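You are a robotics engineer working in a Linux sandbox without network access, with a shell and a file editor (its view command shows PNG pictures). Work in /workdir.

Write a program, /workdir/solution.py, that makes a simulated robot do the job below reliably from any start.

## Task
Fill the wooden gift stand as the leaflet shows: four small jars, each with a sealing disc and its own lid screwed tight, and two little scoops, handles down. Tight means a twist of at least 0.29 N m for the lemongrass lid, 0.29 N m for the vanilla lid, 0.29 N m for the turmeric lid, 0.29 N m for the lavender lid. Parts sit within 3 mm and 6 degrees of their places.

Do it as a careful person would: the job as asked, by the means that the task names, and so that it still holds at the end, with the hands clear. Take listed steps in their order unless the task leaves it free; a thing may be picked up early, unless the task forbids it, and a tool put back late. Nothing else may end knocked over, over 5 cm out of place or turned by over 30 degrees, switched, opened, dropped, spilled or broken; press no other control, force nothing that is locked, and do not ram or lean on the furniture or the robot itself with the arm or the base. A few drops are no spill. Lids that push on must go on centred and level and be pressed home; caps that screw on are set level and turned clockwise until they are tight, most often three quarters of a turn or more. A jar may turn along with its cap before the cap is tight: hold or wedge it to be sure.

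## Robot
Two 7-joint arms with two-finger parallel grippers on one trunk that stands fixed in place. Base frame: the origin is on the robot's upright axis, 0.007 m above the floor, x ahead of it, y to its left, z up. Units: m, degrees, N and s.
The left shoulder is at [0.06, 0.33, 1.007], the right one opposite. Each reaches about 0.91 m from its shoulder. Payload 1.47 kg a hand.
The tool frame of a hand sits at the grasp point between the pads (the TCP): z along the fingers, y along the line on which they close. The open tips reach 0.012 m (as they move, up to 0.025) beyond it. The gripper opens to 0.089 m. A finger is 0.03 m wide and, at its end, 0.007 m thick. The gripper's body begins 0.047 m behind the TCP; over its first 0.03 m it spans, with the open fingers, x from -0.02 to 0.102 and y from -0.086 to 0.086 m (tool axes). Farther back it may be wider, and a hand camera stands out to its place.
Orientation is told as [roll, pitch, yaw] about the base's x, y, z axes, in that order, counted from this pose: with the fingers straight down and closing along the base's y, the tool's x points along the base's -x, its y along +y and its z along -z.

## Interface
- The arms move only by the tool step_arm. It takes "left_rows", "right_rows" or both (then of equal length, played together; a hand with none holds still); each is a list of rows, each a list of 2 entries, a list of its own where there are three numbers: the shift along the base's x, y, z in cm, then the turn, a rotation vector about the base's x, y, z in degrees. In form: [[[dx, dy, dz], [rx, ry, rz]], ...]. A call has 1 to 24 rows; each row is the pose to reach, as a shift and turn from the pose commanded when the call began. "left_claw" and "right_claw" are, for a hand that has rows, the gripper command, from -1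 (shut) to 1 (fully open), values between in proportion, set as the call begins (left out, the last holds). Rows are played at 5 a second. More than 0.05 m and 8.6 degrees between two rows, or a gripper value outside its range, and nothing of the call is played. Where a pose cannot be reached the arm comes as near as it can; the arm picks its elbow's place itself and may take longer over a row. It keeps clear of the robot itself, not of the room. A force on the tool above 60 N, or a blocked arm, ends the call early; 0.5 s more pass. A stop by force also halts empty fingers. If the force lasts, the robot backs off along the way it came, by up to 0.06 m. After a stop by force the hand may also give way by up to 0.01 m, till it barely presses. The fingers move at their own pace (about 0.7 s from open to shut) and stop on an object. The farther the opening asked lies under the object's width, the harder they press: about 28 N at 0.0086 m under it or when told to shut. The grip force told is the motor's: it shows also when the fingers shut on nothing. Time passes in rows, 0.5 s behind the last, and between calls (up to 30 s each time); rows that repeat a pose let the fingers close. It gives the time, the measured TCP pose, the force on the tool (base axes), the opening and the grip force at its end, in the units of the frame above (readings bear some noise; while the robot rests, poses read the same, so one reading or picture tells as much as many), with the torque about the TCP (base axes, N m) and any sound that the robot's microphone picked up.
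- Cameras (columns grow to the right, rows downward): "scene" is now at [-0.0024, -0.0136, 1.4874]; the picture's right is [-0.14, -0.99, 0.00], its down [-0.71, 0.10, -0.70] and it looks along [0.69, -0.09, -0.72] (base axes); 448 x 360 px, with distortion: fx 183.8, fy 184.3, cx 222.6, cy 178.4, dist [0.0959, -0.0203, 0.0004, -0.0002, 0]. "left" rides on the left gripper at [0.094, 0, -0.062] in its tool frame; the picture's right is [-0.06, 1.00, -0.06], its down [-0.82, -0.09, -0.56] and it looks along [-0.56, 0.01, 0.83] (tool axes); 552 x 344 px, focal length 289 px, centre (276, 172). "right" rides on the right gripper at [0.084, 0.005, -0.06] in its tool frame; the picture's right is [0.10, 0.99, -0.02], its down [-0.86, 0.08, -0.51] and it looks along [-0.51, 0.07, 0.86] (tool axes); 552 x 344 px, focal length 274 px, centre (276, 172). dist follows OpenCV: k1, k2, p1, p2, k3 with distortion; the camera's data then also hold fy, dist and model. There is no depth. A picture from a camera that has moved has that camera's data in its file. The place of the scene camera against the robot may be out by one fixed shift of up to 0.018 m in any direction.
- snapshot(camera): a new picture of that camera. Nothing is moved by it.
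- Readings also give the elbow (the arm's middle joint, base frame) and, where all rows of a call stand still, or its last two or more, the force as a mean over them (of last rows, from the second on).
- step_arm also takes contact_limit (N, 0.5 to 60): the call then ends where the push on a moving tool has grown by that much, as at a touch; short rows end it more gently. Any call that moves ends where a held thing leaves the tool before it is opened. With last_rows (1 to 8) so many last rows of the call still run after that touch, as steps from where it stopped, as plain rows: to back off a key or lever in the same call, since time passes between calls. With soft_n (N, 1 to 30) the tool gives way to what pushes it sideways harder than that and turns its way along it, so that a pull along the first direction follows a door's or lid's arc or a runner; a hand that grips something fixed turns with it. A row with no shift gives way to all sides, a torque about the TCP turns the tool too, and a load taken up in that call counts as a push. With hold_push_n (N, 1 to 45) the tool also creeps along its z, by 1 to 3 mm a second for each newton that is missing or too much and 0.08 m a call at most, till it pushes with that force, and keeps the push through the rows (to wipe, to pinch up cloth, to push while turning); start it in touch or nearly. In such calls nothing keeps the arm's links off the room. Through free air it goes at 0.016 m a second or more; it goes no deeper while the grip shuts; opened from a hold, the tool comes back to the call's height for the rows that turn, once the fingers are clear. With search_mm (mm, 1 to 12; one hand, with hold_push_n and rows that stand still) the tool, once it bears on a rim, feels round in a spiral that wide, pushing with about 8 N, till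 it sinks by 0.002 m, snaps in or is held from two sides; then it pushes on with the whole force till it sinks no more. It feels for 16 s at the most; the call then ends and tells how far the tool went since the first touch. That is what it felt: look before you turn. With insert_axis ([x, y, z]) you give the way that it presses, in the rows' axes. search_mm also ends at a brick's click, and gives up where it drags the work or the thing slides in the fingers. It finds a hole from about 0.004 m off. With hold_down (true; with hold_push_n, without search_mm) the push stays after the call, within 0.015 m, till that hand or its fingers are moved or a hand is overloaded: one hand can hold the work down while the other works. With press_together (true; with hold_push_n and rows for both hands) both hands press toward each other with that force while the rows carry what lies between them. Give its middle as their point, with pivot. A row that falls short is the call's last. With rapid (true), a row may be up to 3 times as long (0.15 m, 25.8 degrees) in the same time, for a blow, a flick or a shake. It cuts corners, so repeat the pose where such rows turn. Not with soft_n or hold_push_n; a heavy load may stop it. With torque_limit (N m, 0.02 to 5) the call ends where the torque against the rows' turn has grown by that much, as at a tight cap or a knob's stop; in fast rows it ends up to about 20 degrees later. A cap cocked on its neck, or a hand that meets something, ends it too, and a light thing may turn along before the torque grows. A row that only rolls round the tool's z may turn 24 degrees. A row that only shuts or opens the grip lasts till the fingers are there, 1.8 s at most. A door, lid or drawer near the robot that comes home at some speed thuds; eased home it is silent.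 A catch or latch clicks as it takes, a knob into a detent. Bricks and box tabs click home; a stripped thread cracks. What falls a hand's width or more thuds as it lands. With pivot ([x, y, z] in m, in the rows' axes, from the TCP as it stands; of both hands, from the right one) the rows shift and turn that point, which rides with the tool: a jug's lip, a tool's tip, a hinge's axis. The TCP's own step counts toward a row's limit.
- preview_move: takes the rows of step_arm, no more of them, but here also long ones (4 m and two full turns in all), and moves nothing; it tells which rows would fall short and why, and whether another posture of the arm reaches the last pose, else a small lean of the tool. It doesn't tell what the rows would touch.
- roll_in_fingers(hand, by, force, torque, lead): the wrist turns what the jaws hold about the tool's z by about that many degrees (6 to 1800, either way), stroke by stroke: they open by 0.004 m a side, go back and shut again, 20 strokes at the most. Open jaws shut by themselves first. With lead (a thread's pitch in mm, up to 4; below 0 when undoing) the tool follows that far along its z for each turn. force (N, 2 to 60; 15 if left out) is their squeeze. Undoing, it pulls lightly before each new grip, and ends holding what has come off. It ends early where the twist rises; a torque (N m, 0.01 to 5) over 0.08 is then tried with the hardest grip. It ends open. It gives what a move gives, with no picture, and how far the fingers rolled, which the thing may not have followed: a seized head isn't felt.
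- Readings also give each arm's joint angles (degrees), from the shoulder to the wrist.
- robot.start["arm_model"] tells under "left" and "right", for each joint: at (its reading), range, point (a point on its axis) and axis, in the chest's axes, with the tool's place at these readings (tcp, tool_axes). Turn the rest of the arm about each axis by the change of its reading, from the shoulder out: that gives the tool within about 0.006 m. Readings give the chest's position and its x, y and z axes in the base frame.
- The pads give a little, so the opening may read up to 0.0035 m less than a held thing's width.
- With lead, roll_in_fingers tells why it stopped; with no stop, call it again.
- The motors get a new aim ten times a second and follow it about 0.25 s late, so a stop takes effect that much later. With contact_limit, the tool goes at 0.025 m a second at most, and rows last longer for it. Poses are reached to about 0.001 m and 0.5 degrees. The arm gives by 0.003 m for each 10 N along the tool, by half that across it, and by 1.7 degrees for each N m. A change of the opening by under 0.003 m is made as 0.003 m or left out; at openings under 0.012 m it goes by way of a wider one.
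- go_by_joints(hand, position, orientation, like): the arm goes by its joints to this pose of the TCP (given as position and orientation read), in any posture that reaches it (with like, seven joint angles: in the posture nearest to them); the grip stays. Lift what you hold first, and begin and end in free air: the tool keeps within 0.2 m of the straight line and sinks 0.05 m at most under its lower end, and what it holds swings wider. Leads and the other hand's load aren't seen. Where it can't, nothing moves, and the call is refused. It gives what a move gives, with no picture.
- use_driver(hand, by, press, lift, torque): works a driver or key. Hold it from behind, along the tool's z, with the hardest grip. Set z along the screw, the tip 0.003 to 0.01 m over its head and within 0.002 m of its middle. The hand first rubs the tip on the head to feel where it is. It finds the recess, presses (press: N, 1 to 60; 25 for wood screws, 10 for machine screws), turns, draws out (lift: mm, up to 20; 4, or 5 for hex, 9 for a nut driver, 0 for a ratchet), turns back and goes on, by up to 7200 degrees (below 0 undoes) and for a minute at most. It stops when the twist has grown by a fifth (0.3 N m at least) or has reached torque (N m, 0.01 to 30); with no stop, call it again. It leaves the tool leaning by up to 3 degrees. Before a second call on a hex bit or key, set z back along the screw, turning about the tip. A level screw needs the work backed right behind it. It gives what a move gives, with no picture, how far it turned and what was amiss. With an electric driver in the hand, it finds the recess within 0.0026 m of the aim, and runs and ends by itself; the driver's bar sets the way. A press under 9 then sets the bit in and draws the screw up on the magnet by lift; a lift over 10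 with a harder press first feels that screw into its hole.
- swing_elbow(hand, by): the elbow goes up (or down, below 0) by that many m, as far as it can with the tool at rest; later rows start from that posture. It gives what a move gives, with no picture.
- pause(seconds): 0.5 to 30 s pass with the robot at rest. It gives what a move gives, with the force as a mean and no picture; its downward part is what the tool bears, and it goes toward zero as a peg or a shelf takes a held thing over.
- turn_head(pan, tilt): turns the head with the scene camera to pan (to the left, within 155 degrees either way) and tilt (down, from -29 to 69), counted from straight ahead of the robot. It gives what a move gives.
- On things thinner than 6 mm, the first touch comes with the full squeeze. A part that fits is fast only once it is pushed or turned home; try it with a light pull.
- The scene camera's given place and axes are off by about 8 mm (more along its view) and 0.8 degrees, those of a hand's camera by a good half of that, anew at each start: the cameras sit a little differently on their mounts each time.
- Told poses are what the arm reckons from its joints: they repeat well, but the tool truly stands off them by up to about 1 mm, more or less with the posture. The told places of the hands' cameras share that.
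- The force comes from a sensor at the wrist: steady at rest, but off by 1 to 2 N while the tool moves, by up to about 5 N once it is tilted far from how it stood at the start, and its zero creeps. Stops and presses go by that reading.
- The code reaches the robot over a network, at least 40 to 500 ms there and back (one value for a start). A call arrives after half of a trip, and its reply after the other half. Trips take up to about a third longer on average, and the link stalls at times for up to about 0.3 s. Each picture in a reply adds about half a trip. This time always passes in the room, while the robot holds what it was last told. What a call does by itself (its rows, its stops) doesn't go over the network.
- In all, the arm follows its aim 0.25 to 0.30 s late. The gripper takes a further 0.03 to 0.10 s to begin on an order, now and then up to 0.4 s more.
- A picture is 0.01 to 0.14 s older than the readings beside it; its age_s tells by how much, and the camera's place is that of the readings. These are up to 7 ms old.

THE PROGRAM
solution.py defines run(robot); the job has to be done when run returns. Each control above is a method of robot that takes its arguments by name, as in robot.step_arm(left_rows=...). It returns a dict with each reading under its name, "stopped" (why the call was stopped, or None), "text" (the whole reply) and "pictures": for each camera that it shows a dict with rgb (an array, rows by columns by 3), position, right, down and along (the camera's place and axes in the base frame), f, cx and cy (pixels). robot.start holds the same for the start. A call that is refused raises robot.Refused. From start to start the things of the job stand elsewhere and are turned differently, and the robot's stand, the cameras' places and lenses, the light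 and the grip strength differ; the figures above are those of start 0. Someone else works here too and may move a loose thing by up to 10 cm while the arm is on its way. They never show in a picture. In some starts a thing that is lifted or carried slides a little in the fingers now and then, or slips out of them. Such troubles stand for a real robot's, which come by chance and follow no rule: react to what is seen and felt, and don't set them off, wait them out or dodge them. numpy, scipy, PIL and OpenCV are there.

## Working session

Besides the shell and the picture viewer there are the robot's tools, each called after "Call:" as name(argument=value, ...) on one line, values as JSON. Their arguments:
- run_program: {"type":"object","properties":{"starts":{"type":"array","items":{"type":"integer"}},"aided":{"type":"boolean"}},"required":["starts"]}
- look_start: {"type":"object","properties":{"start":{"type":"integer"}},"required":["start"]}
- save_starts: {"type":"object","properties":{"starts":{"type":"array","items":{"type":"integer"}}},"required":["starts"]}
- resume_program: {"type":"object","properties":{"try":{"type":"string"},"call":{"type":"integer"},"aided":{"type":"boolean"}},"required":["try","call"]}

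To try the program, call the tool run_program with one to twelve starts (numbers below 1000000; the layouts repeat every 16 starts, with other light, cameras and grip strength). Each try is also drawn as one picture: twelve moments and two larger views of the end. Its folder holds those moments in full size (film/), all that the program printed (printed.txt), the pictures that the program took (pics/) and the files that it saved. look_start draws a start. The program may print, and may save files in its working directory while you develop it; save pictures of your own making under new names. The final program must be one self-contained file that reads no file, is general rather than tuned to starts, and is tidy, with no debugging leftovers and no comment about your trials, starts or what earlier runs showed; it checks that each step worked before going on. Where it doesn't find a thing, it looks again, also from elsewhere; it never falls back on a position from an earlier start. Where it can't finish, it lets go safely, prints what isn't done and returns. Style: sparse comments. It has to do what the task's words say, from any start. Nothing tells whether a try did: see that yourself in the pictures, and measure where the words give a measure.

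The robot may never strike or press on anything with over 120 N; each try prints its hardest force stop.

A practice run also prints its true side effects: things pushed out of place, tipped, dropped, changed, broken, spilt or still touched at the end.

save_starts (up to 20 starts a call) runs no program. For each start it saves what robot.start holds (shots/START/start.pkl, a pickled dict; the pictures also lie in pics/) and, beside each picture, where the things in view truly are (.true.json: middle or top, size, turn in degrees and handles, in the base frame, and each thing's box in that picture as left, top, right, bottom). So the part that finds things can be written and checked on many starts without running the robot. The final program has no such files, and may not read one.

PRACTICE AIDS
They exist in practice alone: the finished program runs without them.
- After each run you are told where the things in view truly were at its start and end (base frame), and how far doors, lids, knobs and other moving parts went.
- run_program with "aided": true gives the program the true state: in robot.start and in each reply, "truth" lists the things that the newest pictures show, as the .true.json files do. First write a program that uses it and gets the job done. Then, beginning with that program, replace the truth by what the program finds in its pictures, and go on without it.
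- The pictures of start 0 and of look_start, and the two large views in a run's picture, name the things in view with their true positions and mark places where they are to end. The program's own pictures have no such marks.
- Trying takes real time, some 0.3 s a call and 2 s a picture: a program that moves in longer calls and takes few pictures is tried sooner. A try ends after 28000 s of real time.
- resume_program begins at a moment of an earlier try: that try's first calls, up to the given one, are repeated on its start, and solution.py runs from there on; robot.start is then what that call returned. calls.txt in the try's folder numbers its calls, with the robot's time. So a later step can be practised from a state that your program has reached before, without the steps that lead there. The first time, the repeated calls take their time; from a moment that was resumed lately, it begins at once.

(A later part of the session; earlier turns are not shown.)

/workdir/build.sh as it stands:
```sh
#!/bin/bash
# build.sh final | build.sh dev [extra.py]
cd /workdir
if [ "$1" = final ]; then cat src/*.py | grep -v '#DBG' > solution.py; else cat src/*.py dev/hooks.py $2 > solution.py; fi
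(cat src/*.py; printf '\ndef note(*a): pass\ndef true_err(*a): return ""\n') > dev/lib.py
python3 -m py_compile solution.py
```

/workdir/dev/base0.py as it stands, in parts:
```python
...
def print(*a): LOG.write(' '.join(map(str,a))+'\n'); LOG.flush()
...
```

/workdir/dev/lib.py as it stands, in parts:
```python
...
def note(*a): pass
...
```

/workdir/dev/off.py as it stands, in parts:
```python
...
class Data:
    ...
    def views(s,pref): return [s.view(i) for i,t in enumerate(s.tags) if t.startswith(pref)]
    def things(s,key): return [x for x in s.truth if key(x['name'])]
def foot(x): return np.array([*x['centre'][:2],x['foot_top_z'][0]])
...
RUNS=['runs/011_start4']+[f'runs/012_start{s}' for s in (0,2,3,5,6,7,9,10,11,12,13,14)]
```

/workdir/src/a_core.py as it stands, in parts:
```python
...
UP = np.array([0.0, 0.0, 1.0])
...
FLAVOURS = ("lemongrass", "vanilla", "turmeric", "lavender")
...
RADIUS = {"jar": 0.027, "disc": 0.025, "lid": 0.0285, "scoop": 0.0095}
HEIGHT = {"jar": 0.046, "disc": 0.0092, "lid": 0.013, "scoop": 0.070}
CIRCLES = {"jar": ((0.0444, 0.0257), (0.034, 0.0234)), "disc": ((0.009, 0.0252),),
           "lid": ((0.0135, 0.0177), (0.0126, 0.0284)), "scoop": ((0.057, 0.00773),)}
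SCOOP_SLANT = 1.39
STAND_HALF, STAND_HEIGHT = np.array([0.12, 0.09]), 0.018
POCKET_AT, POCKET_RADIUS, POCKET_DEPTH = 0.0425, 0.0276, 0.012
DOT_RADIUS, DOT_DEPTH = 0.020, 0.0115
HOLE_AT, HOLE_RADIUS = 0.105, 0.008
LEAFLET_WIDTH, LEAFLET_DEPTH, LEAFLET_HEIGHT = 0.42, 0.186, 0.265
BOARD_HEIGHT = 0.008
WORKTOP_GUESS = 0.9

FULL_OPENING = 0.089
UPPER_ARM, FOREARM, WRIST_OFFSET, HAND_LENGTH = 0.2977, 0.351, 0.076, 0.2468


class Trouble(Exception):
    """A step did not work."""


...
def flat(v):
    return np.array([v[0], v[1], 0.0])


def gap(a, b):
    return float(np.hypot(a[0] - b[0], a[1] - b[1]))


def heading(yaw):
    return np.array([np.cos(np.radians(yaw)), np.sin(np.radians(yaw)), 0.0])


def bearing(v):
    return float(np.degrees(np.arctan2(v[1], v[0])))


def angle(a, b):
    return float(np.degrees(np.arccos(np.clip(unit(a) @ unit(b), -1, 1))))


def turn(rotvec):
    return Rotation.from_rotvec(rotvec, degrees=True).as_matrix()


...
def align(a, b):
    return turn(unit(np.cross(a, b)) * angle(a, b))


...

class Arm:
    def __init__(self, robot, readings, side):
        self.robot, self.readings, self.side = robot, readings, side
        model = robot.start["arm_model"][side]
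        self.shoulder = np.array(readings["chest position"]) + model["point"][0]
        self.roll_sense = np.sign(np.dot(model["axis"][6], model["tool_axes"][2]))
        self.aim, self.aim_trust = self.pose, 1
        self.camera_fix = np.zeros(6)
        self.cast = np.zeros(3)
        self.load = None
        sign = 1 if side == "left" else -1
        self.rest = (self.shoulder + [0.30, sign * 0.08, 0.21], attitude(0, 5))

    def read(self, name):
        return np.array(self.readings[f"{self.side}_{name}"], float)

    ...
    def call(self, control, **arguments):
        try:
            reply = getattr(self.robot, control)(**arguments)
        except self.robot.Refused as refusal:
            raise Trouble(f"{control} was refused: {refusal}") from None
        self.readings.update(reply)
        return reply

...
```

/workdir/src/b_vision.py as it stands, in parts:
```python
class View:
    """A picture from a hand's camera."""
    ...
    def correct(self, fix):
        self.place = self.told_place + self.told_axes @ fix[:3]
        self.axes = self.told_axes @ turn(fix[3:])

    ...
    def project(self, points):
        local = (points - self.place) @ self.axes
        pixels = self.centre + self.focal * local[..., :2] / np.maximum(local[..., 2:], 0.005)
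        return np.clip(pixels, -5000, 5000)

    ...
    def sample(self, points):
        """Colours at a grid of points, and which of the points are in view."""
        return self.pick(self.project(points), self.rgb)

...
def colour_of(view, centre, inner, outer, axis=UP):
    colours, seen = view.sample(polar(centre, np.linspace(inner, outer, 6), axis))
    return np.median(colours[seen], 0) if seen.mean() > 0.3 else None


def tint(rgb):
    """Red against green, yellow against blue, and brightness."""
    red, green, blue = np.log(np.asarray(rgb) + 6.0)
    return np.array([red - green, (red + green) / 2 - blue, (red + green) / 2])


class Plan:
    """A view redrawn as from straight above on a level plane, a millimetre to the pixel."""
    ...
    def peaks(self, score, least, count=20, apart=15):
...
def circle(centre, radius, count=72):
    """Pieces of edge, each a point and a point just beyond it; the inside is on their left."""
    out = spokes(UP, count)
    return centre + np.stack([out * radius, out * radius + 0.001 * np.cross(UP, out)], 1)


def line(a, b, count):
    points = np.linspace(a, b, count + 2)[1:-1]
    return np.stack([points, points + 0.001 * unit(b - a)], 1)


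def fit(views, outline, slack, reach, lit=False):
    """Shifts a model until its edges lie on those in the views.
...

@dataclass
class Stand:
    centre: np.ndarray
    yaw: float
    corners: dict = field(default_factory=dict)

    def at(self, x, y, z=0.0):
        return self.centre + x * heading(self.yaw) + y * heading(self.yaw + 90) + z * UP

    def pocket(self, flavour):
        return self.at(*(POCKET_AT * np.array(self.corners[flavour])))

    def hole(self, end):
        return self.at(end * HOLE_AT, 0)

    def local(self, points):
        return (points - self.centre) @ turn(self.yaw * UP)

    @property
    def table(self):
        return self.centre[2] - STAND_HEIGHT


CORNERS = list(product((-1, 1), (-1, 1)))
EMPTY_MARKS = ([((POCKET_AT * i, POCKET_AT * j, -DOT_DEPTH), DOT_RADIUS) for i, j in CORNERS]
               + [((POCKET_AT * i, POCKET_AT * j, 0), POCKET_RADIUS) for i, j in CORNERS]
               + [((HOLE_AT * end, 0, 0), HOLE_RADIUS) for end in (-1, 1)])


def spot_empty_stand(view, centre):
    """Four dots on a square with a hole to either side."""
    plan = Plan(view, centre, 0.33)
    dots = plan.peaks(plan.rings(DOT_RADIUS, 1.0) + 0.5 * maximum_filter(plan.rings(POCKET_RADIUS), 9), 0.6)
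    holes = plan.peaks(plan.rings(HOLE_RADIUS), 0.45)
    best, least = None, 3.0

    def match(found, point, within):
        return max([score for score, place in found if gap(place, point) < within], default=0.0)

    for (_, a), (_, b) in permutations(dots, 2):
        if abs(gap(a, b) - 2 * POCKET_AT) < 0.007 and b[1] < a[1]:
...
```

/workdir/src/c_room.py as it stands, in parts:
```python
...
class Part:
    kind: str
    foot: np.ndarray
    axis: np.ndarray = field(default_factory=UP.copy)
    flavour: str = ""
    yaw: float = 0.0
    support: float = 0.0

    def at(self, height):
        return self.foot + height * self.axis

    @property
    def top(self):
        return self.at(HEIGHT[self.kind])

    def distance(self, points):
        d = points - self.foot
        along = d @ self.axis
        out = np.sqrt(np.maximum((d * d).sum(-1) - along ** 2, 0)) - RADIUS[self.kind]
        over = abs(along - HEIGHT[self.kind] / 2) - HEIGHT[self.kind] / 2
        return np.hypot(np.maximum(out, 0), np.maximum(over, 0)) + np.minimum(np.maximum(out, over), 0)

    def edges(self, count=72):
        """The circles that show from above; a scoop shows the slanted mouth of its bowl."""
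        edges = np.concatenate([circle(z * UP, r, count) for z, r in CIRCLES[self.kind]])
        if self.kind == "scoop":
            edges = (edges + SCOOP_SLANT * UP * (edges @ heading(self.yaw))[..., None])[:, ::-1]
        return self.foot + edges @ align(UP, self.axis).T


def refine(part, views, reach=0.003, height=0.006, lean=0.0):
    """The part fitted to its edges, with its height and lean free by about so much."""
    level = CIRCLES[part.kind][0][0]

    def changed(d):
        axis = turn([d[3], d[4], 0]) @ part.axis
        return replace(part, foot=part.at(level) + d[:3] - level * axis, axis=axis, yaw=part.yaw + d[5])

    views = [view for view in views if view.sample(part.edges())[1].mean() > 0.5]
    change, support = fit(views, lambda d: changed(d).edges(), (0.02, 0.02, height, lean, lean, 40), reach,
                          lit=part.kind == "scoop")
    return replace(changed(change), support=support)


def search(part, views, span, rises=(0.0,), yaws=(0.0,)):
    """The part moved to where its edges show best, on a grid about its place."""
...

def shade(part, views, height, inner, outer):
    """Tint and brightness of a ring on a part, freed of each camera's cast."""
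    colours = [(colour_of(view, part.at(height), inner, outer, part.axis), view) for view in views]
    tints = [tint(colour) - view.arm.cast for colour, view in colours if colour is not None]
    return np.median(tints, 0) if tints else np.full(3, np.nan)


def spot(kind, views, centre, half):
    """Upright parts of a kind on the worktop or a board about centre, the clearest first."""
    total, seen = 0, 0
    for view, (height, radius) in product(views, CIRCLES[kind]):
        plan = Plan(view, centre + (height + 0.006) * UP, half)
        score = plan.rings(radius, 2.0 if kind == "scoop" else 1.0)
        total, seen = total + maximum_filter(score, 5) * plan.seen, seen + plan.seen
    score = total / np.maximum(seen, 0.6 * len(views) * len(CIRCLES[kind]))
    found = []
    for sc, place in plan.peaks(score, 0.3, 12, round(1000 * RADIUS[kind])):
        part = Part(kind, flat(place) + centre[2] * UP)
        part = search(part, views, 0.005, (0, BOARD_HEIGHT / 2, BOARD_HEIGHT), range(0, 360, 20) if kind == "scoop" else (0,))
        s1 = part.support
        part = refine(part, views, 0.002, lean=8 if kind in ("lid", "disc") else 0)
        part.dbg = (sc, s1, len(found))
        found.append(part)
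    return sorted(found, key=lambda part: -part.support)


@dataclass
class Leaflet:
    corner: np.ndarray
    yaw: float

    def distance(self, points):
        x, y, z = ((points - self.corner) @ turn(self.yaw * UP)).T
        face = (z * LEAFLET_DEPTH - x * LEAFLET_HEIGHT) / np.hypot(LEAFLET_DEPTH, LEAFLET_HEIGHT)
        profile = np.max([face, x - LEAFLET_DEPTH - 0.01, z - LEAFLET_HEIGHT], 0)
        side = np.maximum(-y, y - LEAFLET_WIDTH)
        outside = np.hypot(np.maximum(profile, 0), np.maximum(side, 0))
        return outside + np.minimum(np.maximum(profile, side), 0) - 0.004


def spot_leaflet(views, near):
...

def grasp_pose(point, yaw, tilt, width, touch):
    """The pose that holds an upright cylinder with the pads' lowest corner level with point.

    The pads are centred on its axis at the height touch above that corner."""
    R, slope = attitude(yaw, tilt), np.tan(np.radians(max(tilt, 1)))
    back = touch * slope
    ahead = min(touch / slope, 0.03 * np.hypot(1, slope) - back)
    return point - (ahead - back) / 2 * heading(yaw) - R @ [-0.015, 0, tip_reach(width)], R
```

View /workdir/runs/012_start14/film.png

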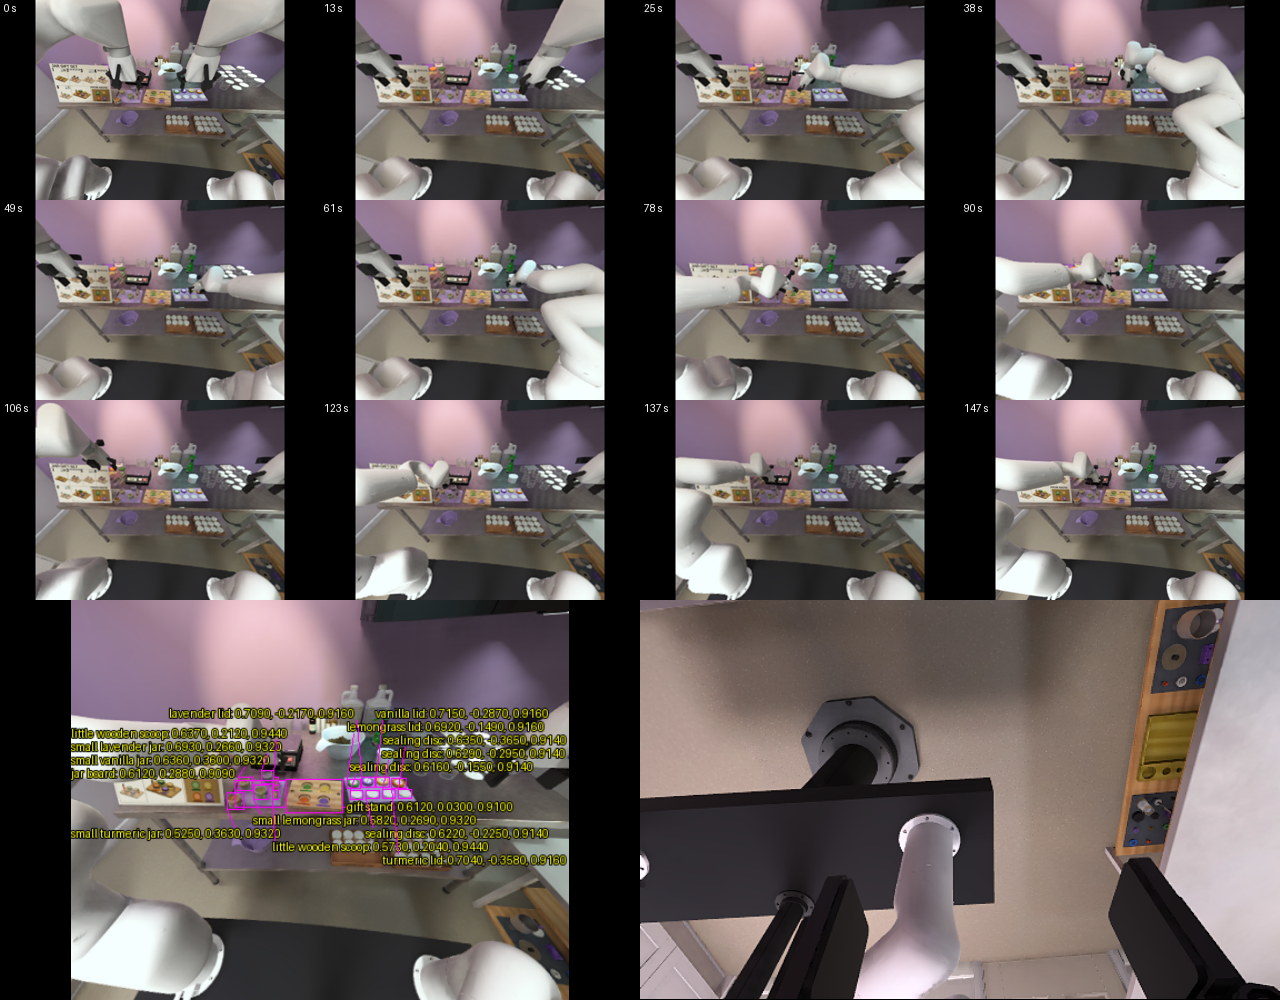

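```bash
cd /workdir && python3 - <<'E'
b=open('src/b_vision.py').read()
b=b[:b.index('@dataclass\nclass Stand')].rstrip()+'\n'
open('src/b_vision.py','w').write(b)
c=open('src/c_room.py').read()
leaf=c[c.index('@dataclass\nclass Leaflet'):c.index('def grasp_pose')]
gp=c[c.index('def grasp_pose'):]
parts=c[:c.index('def shade')]
parts=parts.replace('''    support: float = 0.0
''','''    support: float = 0.0
    tint: np.ndarray = None
''').replace('''    change, support = fit(views, lambda d: changed''','''    change, support = fit(views, lambda d: changed''')
parts+='''def shade(part, views, height, inner, outer):
    """The tint of a ring on a part, freed of each camera's cast."""
    colours = [(colour_of(view, part.at(height), inner, outer, part.axis), view) for view in views]
    tints = [tint(colour) - view.arm.cast for colour, view in colours if colour is not None]
    return np.median(tints, 0) if tints else np.full(3, np.nan)


def tint_of(part, views):
    return shade(part, views, *COLOURED[part.kind])


def looks_right(part):
    vivid = np.hypot(part.tint[0], part.tint[1] - 0.05)
    return {"jar": vivid >= 0, "disc": vivid < 0.3, "lid": vivid > 0.25, "scoop": part.tint[1] > 0.15}[part.kind]


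def name_tints(tints, palette):
    """Pairs tints with the names of a palette, each name once: {index: name}."""
    names = list(palette)
    costs = [[np.sum((TINT_WEIGHTS * (t - palette[name])) ** 2) for name in names] for t in tints]
    return {i: names[j] for i, j in zip(*linear_sum_assignment(np.reshape(costs, (len(tints), len(names)))))}


def spot(kind, views, centre, half):
    """Upright parts of a kind about centre, up to a board's height above it; the clearest first."""
    total, seen = 0, 0
    for view, (height, radius) in product(views, CIRCLES[kind]):
        plan = Plan(view, centre + (height + 0.006) * UP, half)
        score = plan.rings(radius, 2.0 if kind == "scoop" else 1.0)
        total, seen = total + maximum_filter(score, 5) * plan.seen, seen + plan.seen
    score = total / np.maximum(seen, 0.6 * len(views) * len(CIRCLES[kind]))
    found = []
    for _, place in plan.peaks(score, 0.3, 14, round(1000 * RADIUS[kind])):
        rough = search(Part(kind, flat(place) + centre[2] * UP), views, 0.006,
                       np.linspace(0, BOARD_HEIGHT, 3), range(0, 360, 20) if kind == "scoop" else [0])
        part = refine(rough, views, 0.002, lean=8 if kind in ("disc", "lid") else 0)
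        part = replace(part, support=(part.support + rough.support) / 2, tint=tint_of(part, views))
        part.dbg = (rough.support, part.tint[0], part.tint[1])  #DBG
        if part.support > CLEAR_ENOUGH[kind] and looks_right(part):
            found.append(part)
    found.sort(key=lambda part: -part.support)
    return [p for i, p in enumerate(found) if all(gap(p.foot, q.foot) > 1.6 * RADIUS[kind] for q in found[:i])]


'''
stand='''@dataclass
class Stand:
    centre: np.ndarray
    yaw: float
    corners: dict = field(default_factory=dict)
    filled: set = field(default_factory=set)

    def at(self, x, y, z=0.0):
        return self.centre + x * heading(self.yaw) + y * heading(self.yaw + 90) + z * UP

    @property
    def table(self):
        return self.centre[2] - STAND_HEIGHT

    def seat(self, kind, site):
        """A part as it sits when it is home."""
        return Part(kind, self.at(*site, SEAT[kind]))

    def parts(self):
        return [self.seat(kind, site) for kind, site in self.filled]

    def distance(self, points):
        local = (points - self.at(0, 0, -STAND_HEIGHT)) @ turn(self.yaw * UP)
        out = abs(local) - [*STAND_HALF, STAND_HEIGHT]
        return np.linalg.norm(np.maximum(out, 0), axis=-1) + np.minimum(out.max(-1), 0)

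    def marks(self):
        """The circles that show on it: place on the stand and radius."""
        marks = [((*site, 0), HOLE_RADIUS) for site in HOLES if ("scoop", site) not in self.filled]
        for site in POCKETS:
            circles = [(-DOT_DEPTH, DOT_RADIUS), (0, POCKET_RADIUS)]
            for kind in ("jar", "disc", "lid"):
                if (kind, site) in self.filled:
                    circles = [(SEAT[kind] + height, radius) for height, radius in CIRCLES[kind]]
            marks += [((*site, height), radius) for height, radius in circles]
        return marks

    def edges(self):
        """The edges of the wood itself, on the stand's own axes."""
        corners = [np.r_[STAND_HALF * signs, 0] for signs in ((1, 1), (-1, 1), (-1, -1), (1, -1))]
        sides = [line(corners[i - 1], corners[i], 30) for i in range(4)]
        return np.concatenate(sides + [circle(np.array(at), r, 40) for at, r in self.marks() if at[2] <= 0])


def spot_stand(view, stand, half, yaws, least=0.55):
    """The stand, slid and turned to where its round marks are in this view."""
    @lru_cache(maxsize=None)
    def rings(height, radius):
        plan = Plan(view, stand.centre + height * UP, half)
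        return maximum_filter(plan.rings(radius, 1.0), 5) * plan.seen + 0.3 * (1 - plan.seen)

    marks, best = stand.marks(), None
    for yaw in yaws:
        turned = replace(stand, yaw=yaw)
        score = sum(np.roll(rings(at[2], radius), np.round(1000 * (stand.centre - turned.at(*at))[:2]).astype(int),
                            (0, 1)) for at, radius in marks) / len(marks)
        score = cv2.blur(score, (3, 3))
        if score.max() > least:
            shift = np.array(np.unravel_index(score.argmax(), score.shape)) / 1000 - half
            best, least = replace(turned, centre=stand.centre + flat(shift)), score.max()
    if len(yaws) > 1: note("spot_stand", least)  #DBG
    return best


def refine_stand(views, stand, reach):
    edges = stand.edges()
    change, support = fit(views, lambda d: stand.centre + flat(d) + edges @ turn((stand.yaw + d[2]) * UP).T,
                          (0.01, 0.01, 5), reach)
    moved = replace(stand, centre=stand.centre + flat(change), yaw=stand.yaw + change[2])
    shown = np.mean([view.sample(moved.centre + edges @ turn(moved.yaw * UP).T)[1] for view in views])
    return moved, support / max(shown, 0.2)


def mark_pixels(view, stand, marks, reach):
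    """Where the centres of the stand's round marks appear in a view."""
    found = []
    for mark, radius in marks:
        centre, ring = stand.at(*mark), circle(np.zeros(3), radius)
        (x, y, growth), support = fit([view], lambda d: centre + flat(d) + ring * (1 + d[2]),
                                      (0.02, 0.02, 0.1), reach)
        if support > 0.6 and abs(growth) < 0.04 + 10 * reach:
            found.append((view, mark, view.project(centre + [x, y, 0])))
    return found


def calibrate(views, stand):
    """Solves for the camera's true seat on its hand together with the pose of the empty stand."""
    scale = np.array([0.005] * 3 + [0.6] * 3 + [0.03] * 3 + [5.0])

    def apply(x):
        d = x * scale
        for view in views:
            view.correct(d[:6])
        return replace(stand, centre=stand.centre + d[6:9], yaw=stand.yaw + d[9])

    def misses(x):
        moved = apply(x)
        return np.concatenate([view.project(moved.at(*mark)) - pixel for view, mark, pixel in found])

    dots = [mark for mark in stand.marks() if mark[1] == DOT_RADIUS]
    found = [m for view in views
             for m in mark_pixels(view, spot_stand(view, stand, 0.15, [stand.yaw]) or stand, dots, 0.004)]
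    x = np.zeros(10)
    for _ in range(3):
        if len({id(view) for view, _, _ in found}) < 5:
            raise Trouble("the stand's marks were not seen well enough to set up the camera")
        x = least_squares(lambda x: np.r_[misses(x), 0.3 * x], x, loss="soft_l1", f_scale=0.4).x
        moved = apply(x)
        found = [m for view in views for m in mark_pixels(view, moved, stand.marks(), 0.002)]
    note("calib", len(found), np.round(x * scale, 4), np.median(abs(misses(x))))  #DBG
    if len(found) < 5 * len(views) or np.median(abs(misses(x))) > 0.45:
        raise Trouble("the views of the stand do not agree")
    return (x * scale)[:6], moved


'''
open('src/c_things.py','w').write(parts+stand+leaf.rstrip()+'\n')
import os; os.remove('src/c_room.py')
a=open('src/a_core.py').read()
a=a.replace('''SCOOP_SLANT = 1.39
''','''COLOURED = {"jar": (0.036, 0.006, 0.017), "disc": (0.009, 0.019, 0.023),
            "lid": (0.013, 0.020, 0.026), "scoop": (0.054, 0.002, 0.007)}
SEAT = {"jar": -0.012, "disc": 0.0258, "lid": 0.025, "scoop": -0.012}
SCOOP_SLANT = 1.39
''').replace('''POCKET_AT, POCKET_RADIUS, POCKET_DEPTH = 0.0425, 0.0276, 0.012
''','''POCKETS, POCKET_RADIUS = list(product((-0.0425, 0.0425), repeat=2)), 0.0276
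''').replace('HOLE_AT, HOLE_RADIUS = 0.105, 0.008','HOLES, HOLE_RADIUS = [(-0.105, 0.0), (0.105, 0.0)], 0.008')
a=a.replace('''WORKTOP_GUESS = 0.9
''','''WORKTOP_GUESS = 0.9

# Tints under neutral light, with the stand's wood as the measure of brightness.
WOOD = np.array([0.18, 0.38, 0.0])
PAINTS = dict(zip(FLAVOURS, np.array([[-0.42, 0.52, -0.5], [0.12, 0.83, 0.1], [0.6, 1.2, -0.2], [0.28, -0.4, -0.5]])))
SCRUBS = dict(zip(FLAVOURS, np.array([[0.13, 0.59, -0.7], [0.24, 0.43, -0.3], [0.49, 0.88, -0.4], [0.24, -0.03, -0.6]])))
TINT_WEIGHTS = np.array([1.0, 0.5, 0.2])
CLEAR_ENOUGH = {"jar": 0.54, "disc": 0.7, "lid": 0.65, "scoop": 0.66}
''')
a=a.replace('class Arm:',gp+'\n\nclass Arm:')
a=a.replace('''        self.camera_fix = np.zeros(6)
''','''        picture, (p, R) = robot.start["pictures"][side], self.pose
        self.eye, self.gaze = (picture["position"] - p) @ R, picture["along"] @ R
        self.camera_fix = np.zeros(6)
''')
a=a.rstrip()+'''

    def look(self):
        return View(self, self.call("snapshot", camera=self.side)["pictures"][self.side])

    def hold(self, part):
        p, R = self.pose
        self.load = replace(part, foot=(part.foot - p) @ R, axis=part.axis @ R, yaw=part.yaw - bearing(R[:, 1]))

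    def held(self, pose=None):
        p, R = pose or self.pose
        return replace(self.load, foot=p + R @ self.load.foot, axis=R @ self.load.axis,
                       yaw=self.load.yaw + bearing(R[:, 1]))

    def bringing(self, foot, R):
        """The pose next to R that stands the load upright on foot."""
        R = align(R @ self.load.axis, UP) @ R
        return foot - R @ self.load.foot, R
'''
open('src/a_core.py','w').write(a)
E
git -C /workdir init -q 2>/dev/null; ./build.sh dev
cat > dev/evalspot.py <<'E'
import sys,time; sys.path.insert(0,'/workdir/dev')
from off import *
KEY={'jar':lambda n:n.startswith('small'),'scoop':lambda n:n.startswith('little'),'disc':lambda n:n.endswith('disc'),'lid':lambda n:n.split()[0] in FLAVOURS}
lib.note=lambda *a:print(a[1].round(2) if a[0][0]=='s' else a[1],end=' ')
for r in RUNS:
    D=Data(r); v=D.views('find')[0]; v.correct(np.zeros(6)); t=time.time()
    st=spot_stand(v,Stand(np.array([.6,-.02,.918]),0),.36,np.arange(-180,0,2.)); 
    V=[v for v in D.views('cal') if v.arm.side=='right']
    for v in V: v.correct(np.zeros(6))
    fix,s2=calibrate(V,st); print(np.round(1000*(st.centre-D.stand.centre)),round(st.yaw-D.stand.yaw,1),np.round(1000*(s2.centre-D.stand.centre),1),round(refine_stand(V[:1],s2,.003)[1],2),round(time.time()-t,1))
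for k in CLEAR_ENOUGH: CLEAR_ENOUGH[k]-=.15
for kind in KEY:
  TP=[];FP=[];miss=[]
  for r in RUNS:
    D=Data(r); left=kind in('jar','scoop')
    V=D.views('lsurvey') if left else D.views('rsurvey')
    vc=[v for v in D.views('cal') if v.arm.side==V[0].arm.side]
    for v in V: v.arm.cast=np.median([tint(colour_of(w,D.stand.centre,0,.015)) for w in vc],0)-WOOD
    F=[p for p in spot(kind,V,D.stand.centre+[0,.25 if left else -.32,-STAND_HEIGHT],.3) if D.stand.distance(p.foot)>0]
    T=D.things(KEY[kind]); got=set()
    if kind in('jar','lid'):
        for i,n in name_tints([p.tint for p in F[:4]],SCRUBS if left else PAINTS).items():
            if n not in min(T,key=lambda x:gap(foot(x),F[i].foot))['name']: print('WRONG',r,n)
    for p in F:
        x=min(T,key=lambda x:gap(foot(x),p.foot)); g=gap(foot(x),p.foot)
        if g<.004: TP.append([p.support,*p.dbg,np.hypot(p.tint[0],p.tint[1]-.05),1000*gap(p.at(HEIGHT[kind]/2),foot(x)),1000*(p.at(HEIGHT[kind]/2)[2]-x['centre'][2]),angle(p.axis,UP)-x['tilt']]); got.add(id(x))
        else: FP.append((round(p.support.item(),2),r[-2:],np.round(p.foot-D.stand.centre,2)[:2].tolist()))
    if len(got)<len(T): miss.append(r)
  TP=np.array(TP); print(kind,'miss',miss,'\n min',TP.min(0),'\n max',TP.max(0),'\n FP',sorted(FP)[::-1][:5])
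E
python3 dev/evalspot.py
```

```text
Traceback (most recent call last):
  File "/workdir/dev/evalspot.py", line 6, in <module>
    D=Data(r); v=D.views('find')[0]; v.correct(np.zeros(6)); t=time.time()
                 ~~~~~~~^^^^^^^^
  File "/workdir/dev/off.py", line 16, in views
    def views(s,pref): return [s.view(i) for i,t in enumerate(s.tags) if t.startswith(pref)]
                               ~~~~~~^^^
  File "/workdir/dev/off.py", line 14, in view
    p=s.d['pics'][i]; a=Arm(FakeRobot(s.d['start']),dict(p['state']),p['side']); a.camera_fix=s.extra.get(p['side'],np.zeros(6))
                        ~~~^^^^^^^^^^^^^^^^^^^^^^^^^^^^^^^^^^^^^^^^^^^^^^^^^^^^
  File "/workdir/dev/lib.py", line 148, in __init__
    picture, (p, R) = robot.start["pictures"][side], self.pose
                      ~~~~~~~~~~~^^^^^^^^^^^^
KeyError: 'pictures'
```

```bash
cd /workdir && sed -i "s/FakeRobot(s.d\['start'\])/FakeRobot(dict(s.d['start'],pictures={p['side']:p['pic']}))/" dev/off.py && python3 dev/evalspot.py
```

```text
0.83 68 [ 1. -2.  8.] -0.0 [ 0.5  0.6 -0.3] 0.96 2.5
0.75 68 [1. 6. 7.] -0.7 [ 0.   0.3 -0.5] 0.96 2.4
0.83 69 [-3.  5.  5.] 0.9 [ 0.2 -0.   0.3] 0.98 2.3
0.79 70 [ 8. -3.  9.] 1.1 [ 0.3 -0.2 -0. ] 0.97 2.6
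0.81 70 [2. 1. 2.] 0.1 [-0.4  0.5 -0.1] 0.99 2.4
0.82 67 [ 2. -2. -6.] -0.0 [-0.5 -0.6  0.5] 0.96 2.6
0.82 70 [ 4.  2. -3.] -0.9 [ 0.1  0.5 -0.1] 0.96 2.5
0.74 70 [4. 6. 4.] -0.3 [-0.3 -0.1  0.4] 0.98 2.6
0.76 68 [2. 4. 3.] -1.3 [-0.7  0.6  0.2] 0.98 2.6
0.84 70 [ 5. -4. -4.] -0.9 [-0.3 -0.1  0.2] 0.97 2.6
0.85 70 [ 1. -2.  6.] -0.4 [-0.1  0.2 -0. ] 0.98 2.5
0.76 70 [0. 1. 7.] 1.0 [-0.5  0.4  0.2] 0.99 2.5
0.84 69 [ 3. -1. -1.] 0.4 [-0.4  0.1  0.2] 0.97 2.5
jar miss [] 
 min [ 0.6026  0.6129  0.0209 -0.1046  0.1497  0.0588 -8.0739  0.    ] 
 max [0.8374 0.8386 0.6054 1.2622 1.2939 2.4893 2.3159 0.    ] 
 FP [(0.49, 't6', [0.17, 0.31]), (0.47, 't6', [0.17, 0.13]), (0.46, 't6', [0.18, 0.25]), (0.46, '13', [0.21, 0.12]), (0.45, '14', [0.21, 0.31])]
scoop miss [] 
 min [ 0.7522  0.7101  0.1577  0.3597  0.4219  0.144  -1.2883  0.    ] 
 max [0.9504 0.925  0.4568 0.7604 0.7544 1.2452 0.9404 0.    ] 
 FP [(0.66, 't6', [0.16, 0.29]), (0.66, '14', [0.2, 0.29]), (0.65, 't6', [0.16, 0.26]), (0.64, '14', [0.18, 0.31]), (0.62, '14', [0.19, 0.27])]
disc miss ['runs/012_start12'] 
 min [ 0.8717  0.8165 -0.1469 -0.1925  0.0142  0.14   -1.4192  0.0767] 
 max [0.9904 0.9809 0.0677 0.1161 0.2788 1.5047 1.7213 3.3591] 
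 FP [(0.75, '11', [0.11, -0.55]), (0.73, 't7', [0.13, -0.52]), (0.73, 't6', [0.14, -0.54]), (0.72, 't3', [0.15, -0.51]), (0.71, '12', [0.12, -0.62])]
lid miss [] 
 min [ 0.851   0.8225 -0.5621 -0.6809  0.4167  0.1199 -2.0814 -1.0352] 
 max [0.9862 0.9734 0.6593 1.5151 1.5251 1.9058 1.473  3.6158] 
 FP []
```

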